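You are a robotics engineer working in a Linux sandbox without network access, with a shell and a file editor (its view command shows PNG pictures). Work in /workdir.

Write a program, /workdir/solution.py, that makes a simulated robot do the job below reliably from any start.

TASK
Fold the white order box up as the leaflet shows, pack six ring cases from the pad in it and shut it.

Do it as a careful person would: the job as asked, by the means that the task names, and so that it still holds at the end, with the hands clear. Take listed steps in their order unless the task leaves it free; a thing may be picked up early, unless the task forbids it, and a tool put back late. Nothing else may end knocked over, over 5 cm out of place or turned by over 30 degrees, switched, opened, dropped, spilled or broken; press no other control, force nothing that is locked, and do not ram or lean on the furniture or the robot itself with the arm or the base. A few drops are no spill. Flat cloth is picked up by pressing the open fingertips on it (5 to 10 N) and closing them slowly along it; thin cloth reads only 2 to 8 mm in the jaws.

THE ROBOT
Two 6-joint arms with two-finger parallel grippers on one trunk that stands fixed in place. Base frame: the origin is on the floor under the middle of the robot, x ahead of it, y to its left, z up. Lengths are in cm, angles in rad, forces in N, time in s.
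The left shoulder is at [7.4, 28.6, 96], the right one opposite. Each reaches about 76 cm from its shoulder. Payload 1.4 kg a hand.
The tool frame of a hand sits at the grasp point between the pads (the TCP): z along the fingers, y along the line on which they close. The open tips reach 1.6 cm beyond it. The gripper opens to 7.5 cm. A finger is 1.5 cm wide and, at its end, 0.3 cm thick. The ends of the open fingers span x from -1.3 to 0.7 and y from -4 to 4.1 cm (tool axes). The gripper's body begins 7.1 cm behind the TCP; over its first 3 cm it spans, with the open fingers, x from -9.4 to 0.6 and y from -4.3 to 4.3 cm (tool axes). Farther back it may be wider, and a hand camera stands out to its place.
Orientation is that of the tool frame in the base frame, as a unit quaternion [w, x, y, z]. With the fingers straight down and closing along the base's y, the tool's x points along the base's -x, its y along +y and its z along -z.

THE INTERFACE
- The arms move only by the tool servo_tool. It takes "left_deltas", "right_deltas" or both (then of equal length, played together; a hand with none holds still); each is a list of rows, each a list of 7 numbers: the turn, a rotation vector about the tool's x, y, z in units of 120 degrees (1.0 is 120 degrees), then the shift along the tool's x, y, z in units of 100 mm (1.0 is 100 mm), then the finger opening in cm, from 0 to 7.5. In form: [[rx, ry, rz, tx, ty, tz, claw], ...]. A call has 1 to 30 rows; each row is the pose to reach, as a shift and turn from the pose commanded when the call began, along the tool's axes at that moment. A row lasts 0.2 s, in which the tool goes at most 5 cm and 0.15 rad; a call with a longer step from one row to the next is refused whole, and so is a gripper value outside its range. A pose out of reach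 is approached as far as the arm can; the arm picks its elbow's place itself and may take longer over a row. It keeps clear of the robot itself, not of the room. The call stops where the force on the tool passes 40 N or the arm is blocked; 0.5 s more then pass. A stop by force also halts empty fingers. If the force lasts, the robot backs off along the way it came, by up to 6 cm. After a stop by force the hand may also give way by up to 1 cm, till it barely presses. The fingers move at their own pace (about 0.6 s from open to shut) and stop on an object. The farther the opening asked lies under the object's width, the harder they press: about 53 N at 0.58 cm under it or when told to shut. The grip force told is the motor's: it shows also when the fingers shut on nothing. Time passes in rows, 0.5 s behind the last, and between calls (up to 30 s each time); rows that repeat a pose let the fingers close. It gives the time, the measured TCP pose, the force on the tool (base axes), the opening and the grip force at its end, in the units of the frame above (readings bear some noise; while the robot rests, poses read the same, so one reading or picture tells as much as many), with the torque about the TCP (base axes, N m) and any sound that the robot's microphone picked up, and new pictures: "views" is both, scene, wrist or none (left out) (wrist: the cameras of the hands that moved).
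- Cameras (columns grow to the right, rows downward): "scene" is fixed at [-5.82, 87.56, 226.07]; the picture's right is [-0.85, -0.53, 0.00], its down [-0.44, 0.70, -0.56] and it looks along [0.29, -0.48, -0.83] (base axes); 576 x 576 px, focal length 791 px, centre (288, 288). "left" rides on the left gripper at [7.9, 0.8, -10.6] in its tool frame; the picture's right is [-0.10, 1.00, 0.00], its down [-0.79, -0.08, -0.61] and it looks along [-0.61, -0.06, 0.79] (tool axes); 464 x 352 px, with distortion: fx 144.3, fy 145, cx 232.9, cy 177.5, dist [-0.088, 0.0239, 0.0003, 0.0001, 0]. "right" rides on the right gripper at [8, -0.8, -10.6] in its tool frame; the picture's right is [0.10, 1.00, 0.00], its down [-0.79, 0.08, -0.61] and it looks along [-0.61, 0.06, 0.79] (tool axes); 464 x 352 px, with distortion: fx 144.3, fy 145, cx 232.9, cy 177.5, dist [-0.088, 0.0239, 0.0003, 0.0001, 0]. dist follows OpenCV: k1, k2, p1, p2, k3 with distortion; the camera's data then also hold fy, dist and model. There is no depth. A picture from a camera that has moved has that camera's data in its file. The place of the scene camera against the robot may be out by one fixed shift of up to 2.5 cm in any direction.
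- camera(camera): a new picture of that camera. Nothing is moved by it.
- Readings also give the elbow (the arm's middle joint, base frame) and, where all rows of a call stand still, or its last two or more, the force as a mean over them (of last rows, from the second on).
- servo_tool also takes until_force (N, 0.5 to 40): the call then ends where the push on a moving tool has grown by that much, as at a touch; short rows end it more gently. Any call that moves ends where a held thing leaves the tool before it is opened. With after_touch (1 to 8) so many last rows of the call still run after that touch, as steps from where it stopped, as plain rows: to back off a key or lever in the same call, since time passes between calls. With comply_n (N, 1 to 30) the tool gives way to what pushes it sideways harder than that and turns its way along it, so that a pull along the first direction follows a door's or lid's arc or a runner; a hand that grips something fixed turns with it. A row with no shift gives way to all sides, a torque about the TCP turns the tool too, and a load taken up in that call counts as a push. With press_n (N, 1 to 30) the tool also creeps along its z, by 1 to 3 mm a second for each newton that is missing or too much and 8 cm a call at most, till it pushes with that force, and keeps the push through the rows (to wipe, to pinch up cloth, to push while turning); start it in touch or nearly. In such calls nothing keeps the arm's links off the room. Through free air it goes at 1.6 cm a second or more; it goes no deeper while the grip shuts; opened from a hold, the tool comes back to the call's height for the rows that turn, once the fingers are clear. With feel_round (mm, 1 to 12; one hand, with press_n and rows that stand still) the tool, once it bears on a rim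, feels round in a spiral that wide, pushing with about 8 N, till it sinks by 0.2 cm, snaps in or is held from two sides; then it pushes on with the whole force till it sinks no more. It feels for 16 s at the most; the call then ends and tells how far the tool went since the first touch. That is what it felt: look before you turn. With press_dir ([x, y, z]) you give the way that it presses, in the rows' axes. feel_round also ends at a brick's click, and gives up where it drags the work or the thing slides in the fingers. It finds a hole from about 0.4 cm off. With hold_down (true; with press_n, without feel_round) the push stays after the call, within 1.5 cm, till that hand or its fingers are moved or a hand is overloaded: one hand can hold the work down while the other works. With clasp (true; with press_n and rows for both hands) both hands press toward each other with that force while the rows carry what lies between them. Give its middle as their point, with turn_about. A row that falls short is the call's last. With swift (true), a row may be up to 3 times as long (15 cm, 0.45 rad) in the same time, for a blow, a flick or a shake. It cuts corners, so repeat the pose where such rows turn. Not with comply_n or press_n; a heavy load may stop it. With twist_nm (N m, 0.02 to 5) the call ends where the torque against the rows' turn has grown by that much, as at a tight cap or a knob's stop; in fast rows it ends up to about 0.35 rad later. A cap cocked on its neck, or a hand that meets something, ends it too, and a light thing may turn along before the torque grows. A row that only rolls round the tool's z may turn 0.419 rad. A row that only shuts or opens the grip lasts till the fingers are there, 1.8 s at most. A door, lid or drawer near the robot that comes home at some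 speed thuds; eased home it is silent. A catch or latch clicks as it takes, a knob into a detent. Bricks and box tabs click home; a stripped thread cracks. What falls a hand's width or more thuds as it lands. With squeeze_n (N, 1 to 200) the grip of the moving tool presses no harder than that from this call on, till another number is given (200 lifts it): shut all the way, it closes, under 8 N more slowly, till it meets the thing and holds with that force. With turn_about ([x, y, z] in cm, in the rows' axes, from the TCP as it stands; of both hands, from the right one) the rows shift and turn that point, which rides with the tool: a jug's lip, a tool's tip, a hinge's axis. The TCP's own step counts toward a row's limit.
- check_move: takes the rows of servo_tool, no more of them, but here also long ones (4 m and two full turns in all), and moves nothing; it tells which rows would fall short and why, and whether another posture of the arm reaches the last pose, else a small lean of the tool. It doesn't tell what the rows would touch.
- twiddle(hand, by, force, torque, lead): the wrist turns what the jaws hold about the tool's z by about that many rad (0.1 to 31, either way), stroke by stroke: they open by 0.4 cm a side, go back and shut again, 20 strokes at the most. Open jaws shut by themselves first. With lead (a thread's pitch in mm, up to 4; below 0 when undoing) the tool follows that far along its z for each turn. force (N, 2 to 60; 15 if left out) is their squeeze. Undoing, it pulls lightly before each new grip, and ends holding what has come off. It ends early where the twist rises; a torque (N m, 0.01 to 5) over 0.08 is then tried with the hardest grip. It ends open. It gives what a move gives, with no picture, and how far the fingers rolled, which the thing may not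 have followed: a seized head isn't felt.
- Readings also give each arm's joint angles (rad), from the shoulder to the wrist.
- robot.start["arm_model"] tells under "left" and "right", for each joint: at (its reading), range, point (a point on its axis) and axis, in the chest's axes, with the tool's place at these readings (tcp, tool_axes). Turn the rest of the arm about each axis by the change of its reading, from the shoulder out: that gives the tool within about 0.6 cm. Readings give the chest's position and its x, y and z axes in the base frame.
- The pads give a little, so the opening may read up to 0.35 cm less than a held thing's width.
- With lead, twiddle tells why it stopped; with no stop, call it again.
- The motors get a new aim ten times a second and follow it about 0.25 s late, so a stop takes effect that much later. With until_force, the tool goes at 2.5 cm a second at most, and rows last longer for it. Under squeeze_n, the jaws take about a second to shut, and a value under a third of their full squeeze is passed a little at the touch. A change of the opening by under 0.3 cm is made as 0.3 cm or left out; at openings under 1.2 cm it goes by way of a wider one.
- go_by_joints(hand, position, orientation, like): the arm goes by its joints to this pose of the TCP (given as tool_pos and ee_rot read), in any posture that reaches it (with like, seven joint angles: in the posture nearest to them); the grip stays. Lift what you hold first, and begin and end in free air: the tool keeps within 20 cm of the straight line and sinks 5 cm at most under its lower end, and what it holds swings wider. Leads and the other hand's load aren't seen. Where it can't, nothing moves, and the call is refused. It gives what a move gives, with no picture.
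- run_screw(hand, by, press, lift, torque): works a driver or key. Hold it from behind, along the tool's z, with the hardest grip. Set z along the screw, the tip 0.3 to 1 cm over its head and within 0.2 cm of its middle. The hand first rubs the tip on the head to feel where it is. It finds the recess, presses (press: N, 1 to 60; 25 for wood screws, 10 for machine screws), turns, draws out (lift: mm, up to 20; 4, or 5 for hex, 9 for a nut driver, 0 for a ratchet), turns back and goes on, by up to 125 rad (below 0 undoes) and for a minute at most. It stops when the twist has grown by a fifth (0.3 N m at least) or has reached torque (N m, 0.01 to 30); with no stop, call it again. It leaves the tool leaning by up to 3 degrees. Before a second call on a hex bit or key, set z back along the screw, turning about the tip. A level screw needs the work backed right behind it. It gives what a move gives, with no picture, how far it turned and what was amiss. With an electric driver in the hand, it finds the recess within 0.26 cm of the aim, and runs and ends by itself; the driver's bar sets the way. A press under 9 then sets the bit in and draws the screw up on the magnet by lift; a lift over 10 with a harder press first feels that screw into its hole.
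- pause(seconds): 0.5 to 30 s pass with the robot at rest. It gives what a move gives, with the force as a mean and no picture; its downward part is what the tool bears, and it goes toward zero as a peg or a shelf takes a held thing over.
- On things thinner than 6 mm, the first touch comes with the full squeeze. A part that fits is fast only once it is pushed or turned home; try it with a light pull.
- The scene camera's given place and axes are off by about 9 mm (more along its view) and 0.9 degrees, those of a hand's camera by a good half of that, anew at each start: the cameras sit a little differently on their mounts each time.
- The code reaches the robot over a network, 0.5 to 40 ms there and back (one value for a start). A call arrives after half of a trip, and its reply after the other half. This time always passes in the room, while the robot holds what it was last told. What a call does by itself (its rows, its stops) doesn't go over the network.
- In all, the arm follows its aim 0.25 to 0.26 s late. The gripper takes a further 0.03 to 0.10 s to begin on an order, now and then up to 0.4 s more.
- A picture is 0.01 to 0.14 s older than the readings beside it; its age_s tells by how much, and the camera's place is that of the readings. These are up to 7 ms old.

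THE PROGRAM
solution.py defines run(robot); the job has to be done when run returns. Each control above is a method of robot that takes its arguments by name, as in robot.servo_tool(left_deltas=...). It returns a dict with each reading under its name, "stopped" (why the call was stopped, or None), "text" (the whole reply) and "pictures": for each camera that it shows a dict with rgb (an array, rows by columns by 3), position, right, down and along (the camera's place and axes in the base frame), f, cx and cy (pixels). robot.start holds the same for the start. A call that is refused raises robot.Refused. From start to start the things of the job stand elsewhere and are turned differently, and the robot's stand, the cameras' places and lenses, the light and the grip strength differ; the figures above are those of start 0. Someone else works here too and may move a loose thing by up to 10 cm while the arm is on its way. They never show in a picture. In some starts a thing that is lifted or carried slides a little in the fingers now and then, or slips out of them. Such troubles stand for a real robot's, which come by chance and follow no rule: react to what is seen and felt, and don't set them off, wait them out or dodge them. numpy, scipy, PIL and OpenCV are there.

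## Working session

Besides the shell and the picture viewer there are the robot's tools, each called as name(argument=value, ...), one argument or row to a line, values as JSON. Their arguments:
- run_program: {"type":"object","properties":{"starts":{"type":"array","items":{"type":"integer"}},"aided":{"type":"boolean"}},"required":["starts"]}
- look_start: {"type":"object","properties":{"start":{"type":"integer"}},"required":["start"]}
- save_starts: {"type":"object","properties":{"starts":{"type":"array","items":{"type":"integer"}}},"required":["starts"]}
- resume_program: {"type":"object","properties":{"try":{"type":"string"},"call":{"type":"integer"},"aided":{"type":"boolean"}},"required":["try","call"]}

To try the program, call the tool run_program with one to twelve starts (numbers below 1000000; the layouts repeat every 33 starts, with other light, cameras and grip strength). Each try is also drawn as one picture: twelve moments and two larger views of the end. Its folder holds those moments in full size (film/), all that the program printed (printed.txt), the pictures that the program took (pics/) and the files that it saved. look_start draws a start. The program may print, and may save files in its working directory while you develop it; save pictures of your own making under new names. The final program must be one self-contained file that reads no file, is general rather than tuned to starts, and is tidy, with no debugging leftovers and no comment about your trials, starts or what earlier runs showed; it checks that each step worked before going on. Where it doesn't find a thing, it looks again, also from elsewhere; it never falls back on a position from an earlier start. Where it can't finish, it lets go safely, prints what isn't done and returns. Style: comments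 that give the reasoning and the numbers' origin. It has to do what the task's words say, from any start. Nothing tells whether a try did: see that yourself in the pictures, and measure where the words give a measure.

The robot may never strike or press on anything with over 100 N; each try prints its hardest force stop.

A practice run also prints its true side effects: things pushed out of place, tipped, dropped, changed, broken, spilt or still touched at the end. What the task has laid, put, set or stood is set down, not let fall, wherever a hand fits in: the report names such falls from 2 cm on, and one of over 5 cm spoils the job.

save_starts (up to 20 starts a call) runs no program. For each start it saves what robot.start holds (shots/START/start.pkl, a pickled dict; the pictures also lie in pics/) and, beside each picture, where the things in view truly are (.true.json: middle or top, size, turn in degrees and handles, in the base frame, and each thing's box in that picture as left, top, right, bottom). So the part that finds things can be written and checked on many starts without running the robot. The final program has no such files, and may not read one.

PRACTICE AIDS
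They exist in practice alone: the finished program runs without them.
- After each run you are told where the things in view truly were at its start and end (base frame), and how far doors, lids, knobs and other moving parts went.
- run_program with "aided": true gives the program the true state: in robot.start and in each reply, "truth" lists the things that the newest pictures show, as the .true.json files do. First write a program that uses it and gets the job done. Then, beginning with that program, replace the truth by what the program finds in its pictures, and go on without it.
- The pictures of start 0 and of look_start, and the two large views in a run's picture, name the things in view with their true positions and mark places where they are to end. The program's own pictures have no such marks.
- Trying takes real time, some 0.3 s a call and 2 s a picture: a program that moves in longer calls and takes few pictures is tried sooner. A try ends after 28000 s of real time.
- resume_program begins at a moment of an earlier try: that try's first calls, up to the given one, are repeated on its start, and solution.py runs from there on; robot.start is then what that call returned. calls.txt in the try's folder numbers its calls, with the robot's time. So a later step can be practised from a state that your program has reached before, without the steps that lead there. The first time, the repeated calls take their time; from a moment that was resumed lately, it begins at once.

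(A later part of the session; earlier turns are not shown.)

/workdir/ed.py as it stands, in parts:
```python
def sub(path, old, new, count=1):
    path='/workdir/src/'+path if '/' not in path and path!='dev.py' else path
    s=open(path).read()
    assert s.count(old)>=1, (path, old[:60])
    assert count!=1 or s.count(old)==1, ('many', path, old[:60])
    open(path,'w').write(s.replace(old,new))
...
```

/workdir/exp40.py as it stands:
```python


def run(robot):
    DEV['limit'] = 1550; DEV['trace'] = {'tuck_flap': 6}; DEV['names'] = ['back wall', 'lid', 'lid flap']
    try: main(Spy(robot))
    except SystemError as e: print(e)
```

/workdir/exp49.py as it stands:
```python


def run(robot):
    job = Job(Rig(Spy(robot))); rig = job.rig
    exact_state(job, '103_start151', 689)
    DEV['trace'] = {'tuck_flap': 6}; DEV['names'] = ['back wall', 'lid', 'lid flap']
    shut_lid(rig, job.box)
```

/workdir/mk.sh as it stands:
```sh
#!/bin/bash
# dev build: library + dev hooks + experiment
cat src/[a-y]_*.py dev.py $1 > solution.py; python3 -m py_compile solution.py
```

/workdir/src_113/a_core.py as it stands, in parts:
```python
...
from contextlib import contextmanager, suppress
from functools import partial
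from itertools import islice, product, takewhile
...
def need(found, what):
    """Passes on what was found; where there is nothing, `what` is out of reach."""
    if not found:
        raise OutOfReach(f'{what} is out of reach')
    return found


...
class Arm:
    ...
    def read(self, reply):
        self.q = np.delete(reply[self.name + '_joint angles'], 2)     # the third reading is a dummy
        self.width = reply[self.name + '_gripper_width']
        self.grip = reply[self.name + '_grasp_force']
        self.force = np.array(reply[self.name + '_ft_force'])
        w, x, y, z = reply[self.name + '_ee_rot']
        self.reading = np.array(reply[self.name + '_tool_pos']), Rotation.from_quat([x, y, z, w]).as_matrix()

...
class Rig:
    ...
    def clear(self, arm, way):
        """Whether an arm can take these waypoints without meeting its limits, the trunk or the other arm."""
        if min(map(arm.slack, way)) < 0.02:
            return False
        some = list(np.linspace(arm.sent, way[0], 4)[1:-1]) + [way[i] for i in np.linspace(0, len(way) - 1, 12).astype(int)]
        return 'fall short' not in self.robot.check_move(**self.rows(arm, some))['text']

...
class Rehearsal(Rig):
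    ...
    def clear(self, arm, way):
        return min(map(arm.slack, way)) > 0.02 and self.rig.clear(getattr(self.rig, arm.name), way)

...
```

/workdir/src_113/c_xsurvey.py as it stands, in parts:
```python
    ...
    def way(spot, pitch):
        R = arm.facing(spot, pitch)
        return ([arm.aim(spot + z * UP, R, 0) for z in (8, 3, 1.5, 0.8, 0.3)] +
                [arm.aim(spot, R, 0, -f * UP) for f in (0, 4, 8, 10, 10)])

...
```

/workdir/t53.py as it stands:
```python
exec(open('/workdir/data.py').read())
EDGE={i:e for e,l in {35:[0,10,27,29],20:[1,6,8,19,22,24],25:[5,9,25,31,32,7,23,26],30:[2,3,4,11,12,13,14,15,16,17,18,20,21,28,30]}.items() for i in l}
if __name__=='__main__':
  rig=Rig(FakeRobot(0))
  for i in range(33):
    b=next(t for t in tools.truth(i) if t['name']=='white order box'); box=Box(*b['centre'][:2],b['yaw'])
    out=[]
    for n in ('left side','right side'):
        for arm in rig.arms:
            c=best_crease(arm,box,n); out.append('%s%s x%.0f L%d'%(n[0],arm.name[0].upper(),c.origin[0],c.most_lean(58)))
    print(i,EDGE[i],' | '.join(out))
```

```bash
cd /workdir; cat src/g_lid.py
```

```text
# ----------------------------------------------------------------------------------------------- lid

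def bend_flap(rig, box, lean):
    """Lean the lid's flap in, past upright."""
    c = best_crease(rig, box, 'lid flap', Crease.leaning, 44)
    height, leaning = lean_over(rig, c, 2, min(lean, c.most_lean(Crease.leaning, 56)))
    rig.move(c.arm, *leaning[-1:] * 10)
    report('pressed', rig, c, lean)
    rig.move(c.arm, *leaning[::-1])
    box.angles['lid flap'] = 68
    unclamp(rig, c, height)


def roll_onto(rig, box, name):
    """Start a flat wing: take the lid by its flap and roll the whole box over onto the wing, which stays on the table."""
    arm, s = rig.left, np.sign(LEVEL_CREASES[name][0][0])
    pivot = box.at(s * WING_X, 22)
    need(box.at(s * (WING_X + 3), 22)[0] > rig.edge, f'the {name}')

    def rolled(c, angle):
        tip, R = arm.tip(c.pose(0, c.width - 2.8, 0, 0))
        roll = turn(s * np.radians(angle) * box.axes[:, 1])
        return arm.aim(pivot + roll @ (tip - pivot), roll @ R, 0, -min(6, angle / 2) * UP, box.at(s * 12, 25))

    def most(c):
        if min(map(arm.slack, (c.hover(), c.pose(0, 1, 0, 0)))) < 0.05:
            return -1
        return next((a - 5 for a in range(5, 56, 5) if arm.slack(rolled(c, a)) < 0.05), 55)

    slants = (0, 10, -10, 20, -20, 30, -30, 37, -37)
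    c = max((Crease(arm, box, 'lid flap', flip, -s * 3, slant) for slant in slants for flip in (1, -1)), key=most)
    way = [rolled(c, angle) for angle in np.linspace(0, most(c), 10)]
    need(most(c) >= 35 and rig.clear(arm, way), f'the {name}')
    height = clamp(rig, c, 2.8)
    rig.move(arm, *way, *way[-1:] * 6, *way[::-1])
    unclamp(rig, c, height)


def start_lid(rig, box):
    """Take the lid by its flap and lift its end off the table."""
    c = best_crease(rig, box, 'lid flap', Crease.leaning, 44)
    height, most = c.width - 2, c.most_lean(Crease.leaning, 58)

    def at(angle, lean, gap=0.0, out=0.0):
        R, t = box.folded({'back wall': 0.7 * angle, 'lid': 0.3 * angle}).panel_poses()['lid']
        hinge = R @ [0, FLAP_Y, CARD / 2] + t - c.origin
        r = height + out
        return c.pose(hinge @ c.out - r * sin(lean), hinge[2] + r * cos(lean), lean, gap, OUTER, -angle / 60)

    way = [w for w in (at(angle, angle) for angle in np.linspace(0, most, 10)) if c.arm.slack(w) > 0.02]
    with holding_floor(rig, rig.right, box, 2, 15):
        clamp(rig, c, 2)
        rig.move(c.arm, *way, *way[-1:] * 6, *[at(angle, lean) for angle, lean in ((40, 40), (30, 32), (22, 26), (18, 22), (18, 22))])
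        rig.fly(c.arm, at(18, 10, 1.5), at(18, 0, 2.5, 1), at(18, 0, 4, 2), at(18, 0, 4, 4),
                c.pose(1, 14, 0, 4), c.pose(5, 14, 0, 0))
    box.angles |= {'back wall': 6, 'lid': 0}


def on_lid(arm, box, back, lid, d, lean=45, push=0.0, off=0.0):
    """Waypoint with the shut fingers on the lid's outside, d from its crease, for these angles of the creases."""
    R = hand_axes(box, -22, lean, 0)
    tip, _, normal = touch_from_behind(box.folded({'back wall': back, 'lid': lid}), 'lid', (0, LID_Y + d), R)
    return arm.aim(tip - off * normal, R, 0, push * normal, tip)


def behind_lid(arm, box, Y, z, lean):
    return arm.aim(box.at(0, Y, z), hand_axes(box, -22, lean, 0), 0)


def standing_lid(arm, box):
    """Waypoints that come down behind the lid, get under its end and swing it upright."""
    back, lid = max(box.angles['back wall'], 6), max(box.angles['lid'], 3)
    _, Y, z = box.local(arm.tip(on_lid(arm, box, back, lid, 13, off=0.7))[0])
    z, Y_free = max(z, 0.7), max(Y + 6, 22)
    way = [behind_lid(arm, box, Y_free, max(z + 6, 12), 20), behind_lid(arm, box, Y + 4.5, z + 0.5, 45 if z < 4 else 37), behind_lid(arm, box, Y, z, 45)]
    steps = [(b, l, 13, 0.8) for b, l in np.linspace([back, lid], [max(back, 58), max(lid, 20)], 8)[1:]]
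    steps += [(max(back, b), max(lid, 22), d, push) for b, d, push in ((66, 11.5, 1), (75, 10, 1.2), (84, 8, 1.5))]
    return way + [on_lid(arm, box, b, l, d, push=push) for b, l, d, push in steps]


def raise_back(rig, box):
    """Crease the back wall by pushing it against the ears. The hand then waits behind the lid, which stays half open."""
    arm = rig.left
    way = standing_lid(arm, box) + [on_lid(arm, box, 90, 25, d, push=push) for d, push in ((6, 2), (4, 2.5), *[(3, 3.5)] * 8)]
    away = [behind_lid(arm, box, *place) for place in ((10, 7, 45), (15, 7, 45), (20, 7, 45), (26, 10, 35), (29, 16, 20))]
    with holding_floor(rig, rig.right, box, 2, 15):
        need(rig.clear(arm, way + away), 'the lid')
        rig.travel(arm, way[0])
        rig.move(arm, *way[1:])
        rig.fly(arm, *away)
    box.angles |= {'back wall': 37, 'lid': 3}


def pushing_lid(arm, box, *steps):
    """Waypoints on the lid over an upright back wall, for steps of its angle, the distance from its crease and the push."""
    return [on_lid(arm, box, 90, lid, d, np.interp(lid, [30, 84], [42, 20]), push) for lid, d, push in steps]


def lid_over(arm, box):
    """Waypoints that push the lid over until the flap hangs before the front wall. A push at its middle keeps the back wall up."""
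    back, lid = box.angles['back wall'], box.angles['lid']
    if lid < 25:
        way, steps = standing_lid(arm, box), ((30, 8.5, 1.8), (40, 9, 1.9), (48, 9, 2), (56, 9, 2))
    else:                                       # bent as it is, its wings would land on the ears unless the back wall rises first
        way = [behind_lid(arm, box, 24, 14, 30), behind_lid(arm, box, 16, 7, 42), on_lid(arm, box, back, lid, 1.5, 42, off=1.5)]
        way += [on_lid(arm, box, b, lid, 1.5, 42, push) for b, push in np.linspace([back, 0], [90, 3], 6)]
        steps = [(max(lid, l), d, push) for l, d, push in ((48, 1.5, 3), (52, 3, 2.7), (56, 5, 2.4), (59, 7, 2.2))]
    return way + pushing_lid(arm, box, *steps, (60, 9, 2), (62, 9, 2))


def stopping(arm, box, R):
    """The right hand's ways to stand on the table against the front wall and to leave there.

    It goes a little too far and shifts the box, so that the wall is known to be at the finger.
    """
    def at(out, z, press=0.0):
        return arm.aim(box.at(0, FRONT_Y - 0.45 - out, z), R, 0, -press * UP)

    return ([at(2, z) for z in (9, 4, 1.5)] + [at(1, 1)] + [at(-0.6, z) for z in (0.9, 0.9, 0.9, 0.5)] +
            [at(-0.6, 0.25, press) for press in (0, 4, 8, 12)], [at(-0.6, 0.25, 5), at(0.3, 1), at(3.5, 5), at(3.5, 8)])


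def at_flap(arm, box, R, Y, z, push=0.0):
    return arm.aim(box.at(-2, Y, z), R, 0, push * box.axes[:, 1])


def flap_edge(lid, flap):
    """Y and z of the flap's edge, over an upright back wall."""
    long, short = FLAP_Y - LID_Y, FLAP_END - FLAP_Y
    return np.array([BACK_Y - long * sin(lid) - short * sin(lid + flap), LID_Y - BACK_Y + long * cos(lid) + short * cos(lid + flap)])


def lid_felt(arm, box):
    """The lid's angle, by where the finger that presses on it stands. Its middle is 0.4 cm off the card's."""
    _, Y, z = box.local(arm.tip()[0]) - [0, BACK_Y, LID_Y - BACK_Y + CARD / 2]
    return np.degrees(np.arctan2(-Y, z) + 0.4 / np.hypot(Y, z))


def tuck_flap(rig, box, R):
    """Carry the flap's edge in and down on the fingers' ends. True if it has gone behind the wall, else it stops the lid at 72.

    At its edge the flap takes 2 N. Pushed nearer to its crease, it would drag the lid down and shift the box.
    """
    left, right = rig.arms
    at, lid = partial(at_flap, right, box, R), lid_felt(left, box)
    arc = [flap_edge(lid, flap) - [0.45, 0.25] for flap in np.linspace(min(box.angles['lid flap'], 66), 177 - lid, 7)]
    rig.move(right, *np.repeat([at(arc[0][0] - 2.5, arc[0][1])] + [at(*p, push) for p, push in zip(arc, np.linspace(0, 2, 7))], 3, 0))
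    for Y in (-6.4, -5.7, -5):
        for lid in np.arange(65, 88, 2.5):
            if lid < 76:
                rig.move(right, *[at(Y, np.interp(lid, [62.5, 75], [arc[-1][1], 4.8]), 2)] * 3)
            passed = lid_felt(left, box) > 76
            rig.move(left, *pushing_lid(left, box, (lid + 2.5 * passed, 9, np.interp(lid, [65, 81], [2, 4]))) * 3)
            report('felt', rig, box)
            if passed:
                return True
        rig.move(left, *pushing_lid(left, box, (62, 9, 1.5)) * 5)         # pressed on, the flap would be bent flat
        arc[-1][1] = 5.8
    return False


def shut_lid(rig, box):
    """The left hand pushes the lid over. The right one first keeps the box from sliding away, then tucks the flap in."""
    left, right = rig.arms
    home = (84, 9, 4), (87, 9, 4), (90, 9, 5), (90, 9, 7)

    def first_hand(leans, way):
        options = (hand_axes(box, x, y, plate) for y in leans for x in (0, -10, -20, -30) for plate in (0, -30))
        return need(next((R for R in options if rig.clear(right, way(R))), None), 'the lid flap')

    def away(R):
        return [at_flap(right, box, R, Y, z) for Y, z in ((-7, 5.6), (-9, 6.5), (-13, 10))]

    standing = first_hand((-40, -50), lambda R: sum(stopping(right, box, R), []))         # steeper, the flap would meet it
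    tucking = first_hand((-33, -40, -50), lambda R: [at_flap(right, box, R, -5.7, z, 2) for z in (8, 4.8)] + away(R))
    over = lid_over(left, box)
    need(rig.clear(left, over + pushing_lid(left, box, *home)), 'the lid')
    if isinstance(rig, Rehearsal):              # the rest goes by feel
        return
    stop, aside = stopping(right, box, standing)
    rig.travel(right, stop[0])
    rig.move(right, *stop[1:])
    rig.travel(left, over[0])
    rig.move(left, *np.repeat(over[1:], 3, 0))
    box.x, box.y, _ = box.at(0, box.local(right.tip()[0])[1] - FRONT_Y + 0.45)
    report('felt', rig, box)
    if lid_felt(left, box) < 53:                # a wing stands on a wall
        rig.move(left, *over[-3::-2], over[0])
        return rig.park(right, left)
    rig.move(right, *np.repeat(aside, 3, 0))
    tucked = tuck_flap(rig, box, tucking)
    rig.move(right, *np.repeat(away(tucking), 3, 0))
    report('tuck', rig, box, True)
    if tucked:
        rig.move(left, *np.repeat(pushing_lid(left, box, *home), 4, 0))
    box.angles |= dict.fromkeys(COVER, 90) if tucked else SPRUNG_OPEN
    rig.park(right, left)
```

```bash
cd /workdir; sed -i 's/^from functools import partial$/from functools import cache, partial/' src/a_core.py; ./mk.sh exp49.py; cat src/h_pack.py; cat final.py; nproc
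```

```text
# ------------------------------------------------------------------------------------------- packing
# Two rows of three, farthest from the arm first. The fingers close across the rows, or across the columns where the
# arm reaches better that way, and there are 2 cm for them. Slanted by 20 degrees or more they clear the walls.

PLANS = [(0, [(X, Y) for Y in (3.3, -2.9) for X in (5.5, 0, -5.5)], (20, 25, 30, 35)),
         (90, [(X, Y) for Y in (2.7, -2.7) for X in (5.4, -0.25, -5.9)], (20, 25, 30, 35, 40, 44))]


def case_grip(arm, centre, yaw, slant, opening, rise=0.0, press=0.0):
    """Waypoint with the fingers on two faces of a case, slanting back toward the robot."""
    R = yawed(yaw) @ turn([0, -np.radians(slant), 0]) @ DOWN
    return arm.aim(centre + 0.3 * R[:, 2] + rise * UP, R, opening, -press * UP)


def in_reach(arm, centre, yaw, slant):
    return min(arm.slack(case_grip(arm, centre, yaw, slant, 5, rise)) for rise in (0, 7)) > 0.04


def packing_plan(rig, box):
    """For each place in the box: its centre, the hand's yaw there and the slants that reach it."""
    for heading, places, slants in PLANS:
        centres, yaw = [box.at(*place, CARD + CASE_HEIGHT / 2) for place in places], box.yaw + heading
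        plan = [(centre, yaw, [slant for slant in slants if in_reach(rig.right, centre, yaw, slant)]) for centre in centres]
        if all(slants for *_, slants in plan):
            return plan
    raise OutOfReach('the inside of the box is out of reach')


def choose_grip(rig, centre, yaw, slants, others, missed):
    """The hand's yaw and slant at a case, and its slant in the box. Where these differ the case is set down on an edge.

    The fingers keep off the centres `others`, and the yaws at which this case was `missed` come last.
    """
    def cost(option):
        heading, slant, there = option
        crowded = any(1 < np.linalg.norm(d) and abs(d[0]) < 3.8 and abs(d[1]) < 6.6 for d in ((o - centre) @ yawed(heading) for o in others))
        return (3 * abs(slant - there) + slant + 2 * abs((heading - yaw + 45) % 90 - 45) + abs(heading - 15) / 20 +
                100 * (heading < -60) + 300 * crowded + 200 * sum(abs(heading - a) < 30 for a in missed))

    arm, headings = rig.right, [(yaw + 45) % 90 - 45 + quarter + twist for quarter in (-90, 0, 90) for twist in (0, -12, 12)]
    reached = [(a, slant) for a in headings for slant in range(10, 55, 5) if in_reach(arm, centre, a, slant)]
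    options = sorted(((a, slant, there) for a, slant in reached for there in slants if abs(slant - there) <= 15), key=cost)
    clear = cache(lambda a, slant: rig.clear(arm, [case_grip(arm, centre, a, slant, 6.4, rise) for rise in (7, 3, 0)]))
    return need(next((option for option in options if clear(*option[:2])), None), 'a ring case')


def pick_case(rig, centre, yaw, slant):
    """Grip a case and lift it just clear of the walls. True if it is in the fingers then."""
    arm = rig.right
    grip = partial(case_grip, arm, centre, yaw, slant)
    rig.travel(arm, grip(6.4, 5))
    # A finger that stops short stands on a case that has been moved.
    if rig.move(arm, *[grip(6.4, rise) for rise in (3, 1.8, 0.7, 0, 0)]) and (arm.tip()[0] - arm.tip(arm.sent)[0])[2] < 1.3:
        if rig.move(arm, *[grip(CASE - 0.4)] * 4) and holds_case(arm):
            rig.move(arm, *[grip(CASE - 0.4, rise) for rise in (1, 3, 5.5)])
            if holds_case(arm):
                return True
    rig.fly(arm, np.r_[arm.sent[:6], 6.4], grip(6.4, 7))
    return False


def holds_case(arm):
    return arm.grip > 4 and abs(arm.width - CASE) < 0.5


def set_case(rig, centre, yaw, slant):
    """Lower the held case onto the box's floor and let go."""
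    grip = partial(case_grip, rig.right, centre, yaw, slant)
    rig.move(rig.right, *[grip(CASE - 0.4, rise) for rise in (4, 2, 0.8, 0.3)], *[grip(CASE - 0.4, 0, 2)] * 2)
    rig.fly(rig.right, *[grip(CASE + 0.7, rise) for rise in (0, 0, 1, 3, 5, 7)])
# builds the tidy single file from src/
import ast, glob, re, sys
text=''.join(open(f).read() for f in sorted(glob.glob('/workdir/src/[a-y]_*.py')))
text=''.join(l for l in text.splitlines(True) if not re.match(r'\s*(log|keep|report)\(',l))
text=text.replace('except OutOfReach as why:','except OutOfReach:').replace('def main(robot):','def run(robot):')
ast.parse(text)
assert not re.search(r'\b(DEV|stamp|log|keep|report|why|TRUE)\(|DEV\[|DEV\.',text.replace('np.log(','')), 'dev left'
open(sys.argv[1] if len(sys.argv)>1 else '/workdir/solution.py','w').write(text)
print(len(text.splitlines()),'lines, longest',max(map(len,text.splitlines())))
2
```

resume_program(
  try="103_start151",
  call=689,
  aided=true,
)

```text
start 151: the program crashed; ended at 989 s after 1 calls; force stops 0; side effects: none; picture: runs/115_start151/film.png
truly, at the start (base frame, cm): white order box middle [38.9, 27.6, 75.1], turned -16.0 degrees; ring case middle [42.6, -25.0, 76.9], turned 162.0 degrees; white order box inside top [38.9, 27.7, 75.3], turned -16.0 degrees; ring case middle [39.4, -6.5, 76.9], turned 161.0 degrees; ring case middle [44.9, -16.8, 76.9], turned 170.0 degrees; ring case middle [34.9, -22.9, 76.9], turned 169.0 degrees; ring case middle [37.2, -14.7, 76.9], turned 166.0 degrees; ring case middle [47.1, -8.6, 76.9], turned 168.0 degrees; white order box inner wall middle [34.3, 12.1, 75.1], turned to 0.0 degrees (shut 90.0, open 0.0); white order box wall top middle [35.1, 14.7, 75.1], turned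 to -0.0 degrees (shut 90.0, open 0.0); white order box front wall middle [35.9, 17.4, 75.1], turned to -0.0 degrees (shut 90.0, open 0.0); white order box left front ear middle [23.8, 20.8, 75.1], turned to -0.0 degrees (shut 90.0, open 0.0); white order box right front ear middle [47.9, 13.7, 75.1], turned to -0.0 degrees (shut 90.0, open 0.0); pad middle [41.0, -15.7, 75.3], turned 165.0 degrees; pink mould half middle [32.5, -40.0, 75.8], turned -84.0 degrees; white order box left side middle [26.8, 31.1, 75.1], turned to 0.0 degrees (shut 90.0, open 0.0)
truly, at the end (base frame, cm): white order box middle [37.2, 10.3, 75.1], turned -9.0 degrees; ring case middle [42.8, 12.8, 76.6], turned 171.0 degrees; white order box inside top [37.2, 10.5, 75.3], turned -9.0 degrees; ring case middle [37.4, 13.5, 76.6], turned 171.0 degrees; ring case middle [32.2, 14.5, 76.6], turned 170.0 degrees; ring case middle [42.3, 6.6, 76.6], turned 171.0 degrees; ring case middle [36.6, 7.6, 76.6], turned 171.0 degrees; ring case middle [31.0, 8.4, 76.6], turned 171.0 degrees; white order box lid flap middle [40.9, 33.6, 89.4], turned to 70.8 degrees (shut 90.0, open 0.0); white order box lid middle [40.0, 28.2, 82.8], turned to 0.1 degrees (shut 90.0, open 0.0); white order box left lid wing middle [30.3, 28.9, 84.5], turned to 88.8 degrees (shut 90.0, open 0.0); white order box right lid wing middle [49.5, 25.8, 84.5], turned to 90.2 degrees (shut 90.0, open 0.0); pink mould half middle [32.5, -40.0, 75.8], turned -84.0 degrees; white order box back wall middle [38.8, 20.3, 76.7], turned to 37.5 degrees (shut 90.0, open 0.0); white order box left back ear middle [31.0, 19.0, 77.6], turned to 94.2 degrees (shut 90.0, open 0.0); white order box right back ear middle [45.8, 16.7,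 77.7], turned to 94.0 degrees (shut 90.0, open 0.0)
truly, parts that move: white order box inner wall turns from 90 (shut) to 0 (open) degrees: 0 at the start, 0 to 0 on the way, 0 at the end; white order box wall top turns from 90 (shut) to 0 (open) degrees: -0 at the start, -0 to -0 on the way, -0 at the end; white order box front wall turns from 90 (shut) to 0 (open) degrees: -0 at the start, -0 to -0 on the way, -0 at the end; white order box left front ear turns from 90 (shut) to 0 (open) degrees: -0 at the start, -0 to -0 on the way, -0 at the end; white order box right front ear turns from 90 (shut) to 0 (open) degrees: -0 at the start, -0 to -0 on the way, -0 at the end; white order box left side turns from 90 (shut) to 0 (open) degrees: 0 at the start, 0 to 0 on the way, 0 at the end; white order box lid flap turns from 90 (shut) to 0 (open) degrees: 70.8 at the start, 70.8 to 70.8 on the way, 70.8 at the end; white order box lid turns from 90 (shut) to 0 (open) degrees: 0.1 at the start, 0.1 to 0.1 on the way, 0.1 at the end
Traceback (most recent call last):
  File "solution.py", line 2363, in run
    shut_lid(rig, job.box)
    ~~~~~~~~^^^^^^^^^^^^^^
  File "solution.py", line 2329, in g
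    return f(rig, *a, **k)
  File "solution.py", line 1696, in shut_lid
    standing = first_hand((-40, -50), lambda R: sum(stopping(right, box, R), []))         # steeper, the flap would meet it
  File "solution.py", line 1691, in first_hand
    return need(next((R for R in options if rig.clear(right, way(R))), None), 'the lid flap')
  File "solution.py", line 38, in need
    if not found:
           ^^^^^
ValueError: The truth value of an array with more than one element is ambiguous. Use a.any() or a.all()
```

```bash
cd /workdir; sed -n 20,60p src/a_core.py; grep -n "need(" src/*.py | cut -c1-170
```

```text
TIP = np.array([-0.3, 0.0, 1.6])                # middle between the fingers' ends, in tool axes
OPEN = 7.5
# Corners of the fingers' broad ends, the gripper's body and the camera, from TIP.
BULK = np.array([[x, side * y, z] for side in (1, -1) for x, y, z in
                 ((-9.2, 2.5, -5.7), (-9.1, 4.3, -8.7), (0.9, 4.3, -8.7), (9.7, 2, -10.7))])
DOWN = np.diag([-1.0, 1.0, -1.0])               # fingers down, the camera on the robot's side


class Trouble(Exception):
    """A step that did not work and cannot be made good."""


class OutOfReach(Trouble):
    """A step that the arms cannot do where the box is."""


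def need(found, what):
    """Passes on what was found; where there is nothing, `what` is out of reach."""
    if not found:
        raise OutOfReach(f'{what} is out of reach')
    return found


def sin(degrees):
    return np.sin(np.radians(degrees))


def cos(degrees):
    return np.cos(np.radians(degrees))


def unit(v):
    return np.asarray(v, float) / np.linalg.norm(v)


def turn(vector):
    return cv2.Rodrigues(np.asarray(vector, float))[0]


def turn_of(R):
    return Rotation.from_matrix(R).as_rotvec()
src/a_core.py:36:def need(found, what):
src/a_core.py:231:        need(min(map(arm.slack, way)) > -0.03, f'a pose of the {arm.name} hand')
src/c_xsurvey.py:13:    rig.travel(arm, *need(rig.first_clear(arm, ways), 'a place to look from'))
src/c_xsurvey.py:36:    tips, poses = map(np.array, zip(*need([(tip, w) for tip, w in options if arm.slack(w) > 0.1], 'a place to look from')))
src/c_xsurvey.py:78:    options = np.array(need(options, 'the flat box'))
src/d_crease.py:99:    return need(next((c for most, c in options[:6] if rig.clear(arm, [c.hover(), *poses(c, most)])), None), f'the {name}')
src/d_crease.py:176:    c, folded = min(need(options, f'the {name}'), key=lambda c: abs(c.along)), box.angles[name] > 50
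src/d_crease.py:225:    c = need(next((c for c in sorted(options, key=lambda c: (c.angle < 35, abs(c.along), -c.arm.slack(c.hover())))
src/f_tray.py:41:    down = need(rig.first_clear(arm, (way(hand_axes(box, x, y * s, plate * s)) for y, x, plate in options)), 'the floor panel')
src/f_tray.py:80:    first, *rest = need(rig.first_clear(arm, ways), f'the {name}')
src/f_tray.py:169:    down = need(rig.first_clear(arm, (way(X, over_y) for over_y in (0, 10, 20) for X in (5, 7, 8.5, 3))), 'the wall top')
src/g_lid.py:20:    need(box.at(s * (WING_X + 3), 22)[0] > rig.edge, f'the {name}')
src/g_lid.py:35:    need(most(c) >= 35 and rig.clear(arm, way), f'the {name}')
src/g_lid.py:89:        need(rig.clear(arm, way + away), 'the lid')
src/g_lid.py:171:        return need(next((R for R in options if rig.clear(right, way(R))), None), 'the lid flap')
src/g_lid.py:179:    need(rig.clear(left, over + pushing_lid(left, box, *home)), 'the lid')
src/h_pack.py:46:    return need(next((option for option in options if clear(*option[:2])), None), 'a ring case')
src/j_job.py:113:        return need(next((box for margin in margins for box in places if self.suits(box, steps, margin)), None), 'every place for the box')
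```

```bash
cd /workdir; python3 - <<'E'
exec(open('/workdir/ed.py').read())
sub('g_lid.py' if False else 'src/g_lid.py', """        return need(next((R for R in options if rig.clear(right, way(R))), None), 'the lid flap')""", """        return need(list(islice((R for R in options if rig.clear(right, way(R))), 1)), 'the lid flap')[0]""") if False else None
E
cat ed.py | head -20; sed -i "s|        return need(next((R for R in options if rig.clear(right, way(R))), None), 'the lid flap')|        return need(list(islice((R for R in options if rig.clear(right, way(R))), 1)), 'the lid flap')[0]|" src/g_lid.py; ./mk.sh exp49.py
```

```text
def sub(path, old, new, count=1):
    path='/workdir/src/'+path if '/' not in path and path!='dev.py' else path
    s=open(path).read()
    assert s.count(old)>=1, (path, old[:60])
    assert count!=1 or s.count(old)==1, ('many', path, old[:60])
    open(path,'w').write(s.replace(old,new))
def between(path, start, end, new):
    path='/workdir/src/'+path
    s=open(path).read(); i=s.index(start); j=s.index(end,i) if end else len(s)
    open(path,'w').write(s[:i]+new+s[j:])
```

resume_program(
  try="103_start151",
  call=689,
  aided=true,
)

```text
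start 151: the program ran to its end; ended at 1047 s after 32 calls; force stops 0; side effects: none; picture: runs/116_start151/film.png
truly, at the start (base frame, cm): white order box middle [38.9, 27.6, 75.1], turned -16.0 degrees; ring case middle [42.6, -25.0, 76.9], turned 162.0 degrees; white order box inside top [38.9, 27.7, 75.3], turned -16.0 degrees; ring case middle [39.4, -6.5, 76.9], turned 161.0 degrees; ring case middle [44.9, -16.8, 76.9], turned 170.0 degrees; ring case middle [34.9, -22.9, 76.9], turned 169.0 degrees; ring case middle [37.2, -14.7, 76.9], turned 166.0 degrees; ring case middle [47.1, -8.6, 76.9], turned 168.0 degrees; white order box inner wall middle [34.3, 12.1, 75.1], turned to 0.0 degrees (shut 90.0, open 0.0); white order box wall top middle [35.1, 14.7, 75.1], turned to -0.0 degrees (shut 90.0, open 0.0); white order box front wall middle [35.9, 17.4, 75.1], turned to -0.0 degrees (shut 90.0, open 0.0); white order box left front ear middle [23.8, 20.8, 75.1], turned to -0.0 degrees (shut 90.0, open 0.0); white order box right front ear middle [47.9, 13.7, 75.1], turned to -0.0 degrees (shut 90.0, open 0.0); pad middle [41.0, -15.7, 75.3], turned 165.0 degrees; pink mould half middle [32.5, -40.0, 75.8], turned -84.0 degrees; white order box left side middle [26.8, 31.1, 75.1], turned to 0.0 degrees (shut 90.0, open 0.0)
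truly, at the end (base frame, cm): white order box middle [37.3, 9.9, 75.1], turned -10.0 degrees; ring case middle [42.9, 11.9, 76.6], turned 170.0 degrees; white order box inside top [37.3, 10.1, 75.3], turned -10.0 degrees; ring case middle [37.4, 12.8, 76.6], turned 170.0 degrees; ring case middle [32.3, 13.8, 76.6], turned 169.0 degrees; ring case middle [42.3, 5.8, 76.6], turned 170.0 degrees; ring case middle [36.5, 7.0, 76.6], turned 170.0 degrees; ring case middle [31.0, 7.9, 76.6], turned 170.0 degrees; pink mould half middle [32.5, -40.0, 75.8], turned -84.0 degrees; yellow mould half middle [45.5, -40.0, 75.8], turned -95.0 degrees; white order box left back ear middle [31.3, 18.9, 77.6], turned to 89.7 degrees (shut 90.0, open 0.0); mould clamp middle [40.5, -55.0, 78.8], turned -90.0 degrees; white order box back wall middle [38.7, 18.0, 77.6], turned to 87.6 degrees (shut 90.0, open 0.0); white order box left lid wing middle [27.8, 12.1, 77.8], turned to 88.8 degrees (shut 90.0, open 0.0); pad middle [41.0, -15.7, 75.3], turned 165.0 degrees; white order box lid middle [37.4, 10.6, 79.7], turned to 94.8 degrees (shut 90.0, open 0.0)
truly, parts that move: white order box inner wall turns from 90 (shut) to 0 (open) degrees: 0 at the start, 0 to 100.5 on the way, 100.5 at the end; white order box wall top turns from 90 (shut) to 0 (open) degrees: -0 at the start, -0 to 78.6 on the way, 78.5 at the end; white order box front wall turns from 90 (shut) to 0 (open) degrees: -0 at the start, -0 to 89.5 on the way, 89.5 at the end; white order box left front ear turns from 90 (shut) to 0 (open) degrees: -0 at the start, -0 to 89.6 on the way, 89.6 at the end; white order box right front ear turns from 90 (shut) to 0 (open) degrees: -0 at the start, -0 to -0 on the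 way, -0 at the end; white order box left side turns from 90 (shut) to 0 (open) degrees: 0 at the start, 0 to 89.7 on the way, 89.7 at the end; white order box lid flap turns from 90 (shut) to 0 (open) degrees: 70.8 at the start, 70.7 to 114.2 on the way, 84.9 at the end; white order box lid turns from 90 (shut) to 0 (open) degrees: 0.1 at the start, -0.1 to 94.8 on the way, 94.8 at the end
```

```bash
cd /workdir; cat runs/116_start151/log.txt | cut -c1-220 | head -120
```

```text
#689/989s shut_lid
    felt 61 tip [-8.6 -0.2] bw 91 l 61 lf 71 mv [-0.  -0.2]
       r [-1.9 -8.9  9.8] w 0.0 g 37 f 1 bw=91 l=61 lf=71 mv [-0.1 -0.1] -2
       r [-2.  -8.1  8.9] w 0.0 g 36 f 1 bw=91 l=61 lf=73 mv [-0.1 -0.1] -1
       r [-2.  -7.2  8.2] w 0.0 g 37 f 3 bw=91 l=61 lf=89 mv [-0.1 -0.1] -1
       r [-2.  -6.2  7.8] w 0.0 g 36 f 2 bw=91 l=61 lf=104 mv [-0.1 -0.1] -2
       r [-2.  -6.   7.6] w 0.0 g 37 f 1 bw=91 l=61 lf=107 mv [-0.1 -0.1] -1
       l [-0.   0.8  9.3] w 0.0 g 40 f 5 bw=91 l=61 lf=106 mv [-0.1 -0.2] -1
    felt 62 tip [-6.1  7.5] bw 91 l 61 lf 106 mv [-0.  -0.3]
       r [-1.9 -6.   7.3] w 0.0 g 37 f 2 bw=91 l=62 lf=107 mv [-0.1 -0.2] -1
       l [0.  0.4 9. ] w 0.0 g 40 f 4 bw=91 l=64 lf=107 mv [-0.1 -0.3] -1
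    felt 65 tip [-6.2  6.7] bw 91 l 64 lf 107 mv [ 0.  -0.4]
       r [-1.8 -6.1  6.6] w 0.0 g 37 f 2 bw=91 l=64 lf=109 mv [-0.1 -0.2] -1
       l [0.1 0.3 8.9] w 0.0 g 40 f 7 bw=91 l=65 lf=109 mv [ 0.  -0.3] -1
    felt 66 tip [-6.1  6.5] bw 91 l 65 lf 109 mv [ 0.1 -0.3]
       r [-1.8 -6.1  5.9] w 0.0 g 36 f 3 bw=90 l=67 lf=110 mv [ 0.  -0.3] -1
       l [-0.   0.   8.5] w 0.0 g 40 f 7 bw=91 l=68 lf=109 mv [ 0.  -0.3] -1
    felt 69 tip [-6.3  5.6] bw 91 l 68 lf 109 mv [ 0.1 -0.3]
       r [-1.9 -6.2  5.1] w 0.0 g 37 f 2 bw=90 l=70 lf=109 mv [ 0.  -0.3] -1
       l [ 0.  -0.1  8.2] w 0.0 g 40 f 7 bw=91 l=70 lf=110 mv [ 0.  -0.3] -1
    felt 71 tip [-6.3  5. ] bw 91 l 70 lf 110 mv [ 0.1 -0.3]
       l [ 0.  -0.2  8. ] w 0.0 g 40 f 7 bw=91 l=72 lf=109 mv [ 0.  -0.3] -1
    felt 72 tip [-6.4  4.8] bw 91 l 72 lf 109 mv [ 0.1 -0.3]
       l [ 0.  -0.4  7.2] w 0.0 g 40 f 4 bw=90 l=78 lf=111 mv [ 0.  -0.3] -1
    felt 78 tip [-6.6  4.6] bw 90 l 78 lf 111 mv [ 0.1 -0.3]
       l [-0.  -0.5  6.5] w 0.0 g 40 f 6 bw=90 l=84 lf=114 mv [ 0.  -0.3] -1
    felt 82 tip [-6.6  4.6] bw 90 l 84 lf 114 mv [ 0.1 -0.3]
    tuck [-0.  -0.5  6.1] bw=87 l=89 lf=90 llw=89 rlw=90 mv [ 0.1 -0.7]
```

```bash
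cd /workdir; export OMP_NUM_THREADS=1 OPENBLAS_NUM_THREADS=1; ./mk.sh exp40.py; (python3 mock2.py 1 2>&1 | tail -4 | cut -c1-200) & (python3 mock2.py 10 2>&1 | tail -4 | cut -c1-200); wait
```

```text
1 e 20 cpu 18 t 716 checks 179 cannot 1 41 23 0|41 23 0|40 23 8|40 11 -8
10 e 35 cpu 34 t 728 checks 304 cannot 1 43 23 0|40 12 -16|43 10 0
```

```bash
cd /workdir; cat dev.py
```

```text
# ---- dev hooks
import pickle, os, glob, sys, time
np.set_printoptions(precision=2, suppress=True, linewidth=200)
_LOG = open('log.txt', 'w', buffering=1)
DEV = {'spy': None, 'job': None, 'trace': {}, 'n0': 0, 't': 0}
def log(*a): print(*[round(float(v), 2) if isinstance(v, (float, np.floating)) else v for v in a], file=_LOG)
TRUE = {'box': None, 'seen': set(), 'cases': []}
def note_truth(reply):
    DEV['t'] = reply.get('t', DEV['t'])
    if not reply.get('truth'): return
    box = TRUE['box'] = TRUE['box'] or Box(0, 0, 0); TRUE['seen'] = set(); TRUE['cases'] = []
    for t in reply['truth']:
        n = t['name']
        if n == 'white order box': box.x, box.y, box.yaw = *t['centre'][:2], (t['yaw'] + 90) % 360 - 90; TRUE['tilt'] = t.get('tilt', 0); TRUE['seen'].add('floor')
        elif n.startswith('white order box ') and 'now' in t: box.angles[n[16:]] = t['now']; TRUE['seen'].add(n[16:])
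        elif n == 'pad':
            if 'pad' in TRUE and np.linalg.norm(TRUE['pad'] - t['centre']) > 0.7: log('   PAD MOVED', stamp(), (t['centre'] - TRUE['pad']).round(1)); del TRUE['pad']
            TRUE.setdefault('pad', np.array(t['centre']))
        elif n == 'ring case': TRUE['cases'].append((np.array(t['centre']), t['yaw'], t.get('tilt', 0)))
def short(n): return ''.join(w[0] for w in n.split())
def brief(box): return ' '.join('%s=%.0f' % (short(n), a) for n, a in box.angles.items() if abs(a) > 1.5)
def why(rig):
    return ' | '.join(l for l in rig.reply['text'].split('\n') if 'stopped' in l or 'reach' in l)[:170]
def stamp(): return '#%d/%.0fs' % (DEV['n0'] + (DEV['spy'].n if DEV['spy'] else 0), DEV['t'])
class Spy:
    """passes calls on, notes the truth, counts calls"""
    def __init__(s, robot): s.r = robot; s.start = robot.start; s.Refused = robot.Refused; s.n = 0; note_truth(robot.start); DEV['spy'] = s
    def __getattr__(s, name):
        def call(**k):
            if DEV['t'] > DEV.get('limit', 1e9): raise SystemError('dev time limit')
            s.n += 1; r = getattr(s.r, name)(**k); note_truth(r)
            if name == 'check_move' and 'fall short' in r['text']: DEV['short'] = stamp() + r['text'][:260].replace('\n', ' ')
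            for l in r['text'].split('\n'):
                if any(w in l for w in ('click', 'thud', 'crack')): log('   SOUND', stamp(), l[:100])
            return r
        return call
def keep(tag, views, box):
    item = (tag, [(v.data, v.R, v.p, v.nudge.copy(), v.arm and v.arm.name) for v in views], box and (box.x, box.y, box.yaw, dict(box.angles)),
            TRUE['box'] and (TRUE['box'].x, TRUE['box'].y, TRUE['box'].yaw, dict(TRUE['box'].angles)), set(TRUE['seen']), list(TRUE['cases']), stamp())
    with open('kept.pkl', 'ab') as f: pickle.dump(item, f)
def save_state():
    j = DEV['job']
    if j is None or j.pad is None: return
    state = dict(arms=[(a.offsets, a.shift, a.mount, a.sent) for a in j.rig.arms], edge=j.rig.edge, pad=j.pad, far=j.farthest, loose=list(j.loose), home=j.home, locked=j.locked, box=(j.box.x, j.box.y, j.box.yaw, dict(j.box.angles)))
    with open('states.pkl', 'ab') as f: pickle.dump((DEV['n0'] + DEV['spy'].n, state), f)
def load_state(job, run, call):
    best = None
    with open('/workdir/runs/%s/states.pkl' % run, 'rb') as f:
        while True:
            try: n, state = pickle.load(f)
            except EOFError: break
            if n <= call: best = state
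    for a, v in zip(job.rig.arms, best['arms']): a.offsets, a.shift, a.mount = v[:3]; a.lost = True
    job.rig.edge, job.pad, job.farthest, job.home, job.box = best['edge'], best['pad'], best['far'], best['home'], Box(*best['box'])
    DEV['n0'] = call; job.loose = best.get('loose', job.loose); job.locked = best.get('locked', False)
    for a in job.rig.arms: job.rig.fly(a, a.sent)
def report(kind, *a):
    T = TRUE['box']
    if kind == 'fit':
        old, box, loose, share, count = a
        text = ' '.join('%s=%.0f%s' % (short(n), box.angles[n], '(%.0f)' % T.angles[n] if T and n in TRUE['seen'] and abs(T.angles[n] - box.angles[n]) > 2.5 else '' if not T or n in TRUE['seen'] else '?') for n in loose)
        if T: text += ''.join(' !%s=%.0f(%.0f)' % (short(n), box.angles[n], T.angles[n]) for n in TRUE['seen'] if n not in loose and abs(T.angles[n] - box.angles[n]) > 9)
        err = ' err %.1f %.1f %.1f' % (box.x - T.x, box.y - T.y, box.yaw - T.yaw) if T and 'floor' in TRUE['seen'] else ''
        log('  %s %s %.2f/%d at %.1f %.1f %.0f%s %s' % (stamp(), 'see' if share > 0.4 else 'BAD', share, count, box.x, box.y, box.yaw, err, text))
    elif kind == 'rolled':
        rig, c = a
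        if T and not isinstance(rig, Rehearsal): log('    rolled', c.along, c.slant, np.round(c.now(), 1), 'w %.1f' % c.arm.width, ' '.join('%s=%.0f' % (short(n), T.angles[n]) for n in SIDES + STRIP), 'mv', c.box.local(T.at(0, 0))[:2].round(1), 'left', c.box.local(rig.left.tip()[0]).round(1))
    elif kind == 'pinched':
        rig, c = a
        if T and not isinstance(rig, Rehearsal): log('    pinched', np.round(c.now(), 1), 'w %.1f g %.0f' % (c.arm.width, c.arm.grip), 'true %.0f' % T.angles[c.name])
    elif kind == 'hand':
        rig, box, arm, w = a
        if not isinstance(rig, Rehearsal): R = box.axes.T @ arm.tip(w)[1]; log('    hand', np.degrees(np.arctan2(-R[:2, 2], -R[2, 2])).round(), round(np.degrees(np.arctan2(-R[1, 0], -R[0, 0]))), 'slack %.2f' % arm.slack(w))
    elif kind == 'felt':
        rig, box = a
        log('    felt %.0f' % lid_felt(rig.left, box), 'tip', box.local(rig.right.tip()[0])[1:].round(1), *(['bw %.0f l %.0f lf %.0f' % tuple(T.angles[n] for n in ('back wall', 'lid', 'lid flap')), 'mv', box.local(T.at(0, 0))[:2].round(1)] if T else []))
    elif kind == 'tuck':
        rig, box, picture = a
        if T and not isinstance(rig, Rehearsal): log('    tuck', box.local(rig.left.tip()[0]).round(1), ' '.join('%s=%.0f' % (short(n), T.angles[n]) for n in COVER + WINGS), 'mv', box.local(T.at(0, 0))[:2].round(1))
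    elif kind == 'pressed':
        rig, c, most = a
        if T and not isinstance(rig, Rehearsal): log('    pressed', most, (c.along, c.slant, c.flip), np.round(c.now(), 1), 'w %.1f f %.0f' % (c.arm.width, np.linalg.norm(c.arm.force)), 'true %.0f' % T.angles[c.name], 'mv', c.box.local(T.at(0, 0))[:2].round(1))
    else:
        centre, yaw = a[:2]
        true = min(TRUE['cases'], key=lambda c: np.linalg.norm(c[0] - centre)) if TRUE['cases'] else None
        log('  %s case' % stamp(), centre[:2].round(1), [round(float(v)) for v in a[1:]], *(['err', (centre - true[0])[:2].round(1), round((yaw - true[1] + 45) % 90 - 45)] if true else []))
def _announce(name):
    f = globals()[name]
    def g(rig, *a, **k):
        if not isinstance(rig, Rehearsal): save_state(); log(stamp(), name, *[v for v in [*a, *k.values()] if isinstance(v, str)])
        return f(rig, *a, **k)
    g.__name__ = name; globals()[name] = g
for _n in 'lift stand overbend bend_flap carry fold_ear raise_front lock_front press_tabs roll_onto start_lid raise_back shut_lid pick_case set_case'.split(): _announce(_n)
_move = Rig.move
def _traced(self, arm, *way):
    n = DEV['trace'].get(sys._getframe(1).f_code.co_name)
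    if not n or isinstance(self, Rehearsal): return _move(self, arm, *way)
    box = DEV['job'].box
    for i in range(0, len(way), n):
        ok = _move(self, arm, *way[i:i + n]); T = TRUE['box']
        ch = ' '.join('%s=%.0f' % (short(k), v) for k, v in T.angles.items() if (k in DEV['names'] if 'names' in DEV else k in TRUE['seen'] and (k in COVER or k in WINGS and abs(v - 90) > 5))) if T else ''
        log('      ', arm.name[0], box.local(arm.tip()[0]).round(1), 'w %.1f g %.0f f %.0f' % (arm.width, arm.grip, np.linalg.norm(arm.force)), ch, *(['mv', (T.at(0, 0) - box.at(0, 0))[:2].round(1), round(T.yaw - box.yaw)] if T else []))
        if not ok: return False
    return True
Rig.move = _traced
_init = Job.__init__
def _job(self, rig): _init(self, rig); DEV['job'] = self
Job.__init__ = _job
def exact_state(job, run, call):
    best = None
    with open('/workdir/runs/%s/states.pkl' % run, 'rb') as f:
        while True:
            try: n, state = pickle.load(f)
            except EOFError: break
            if n <= call: best = state
    for a, v in zip(job.rig.arms, best['arms']): a.offsets, a.shift, a.mount, a.sent = v
    job.rig.edge, job.pad, job.farthest, job.home, job.box = best['edge'], best['pad'], best['far'], best['home'], Box(*best['box'])
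    DEV['n0'] = call; job.loose = best['loose']; job.locked = best['locked']
```

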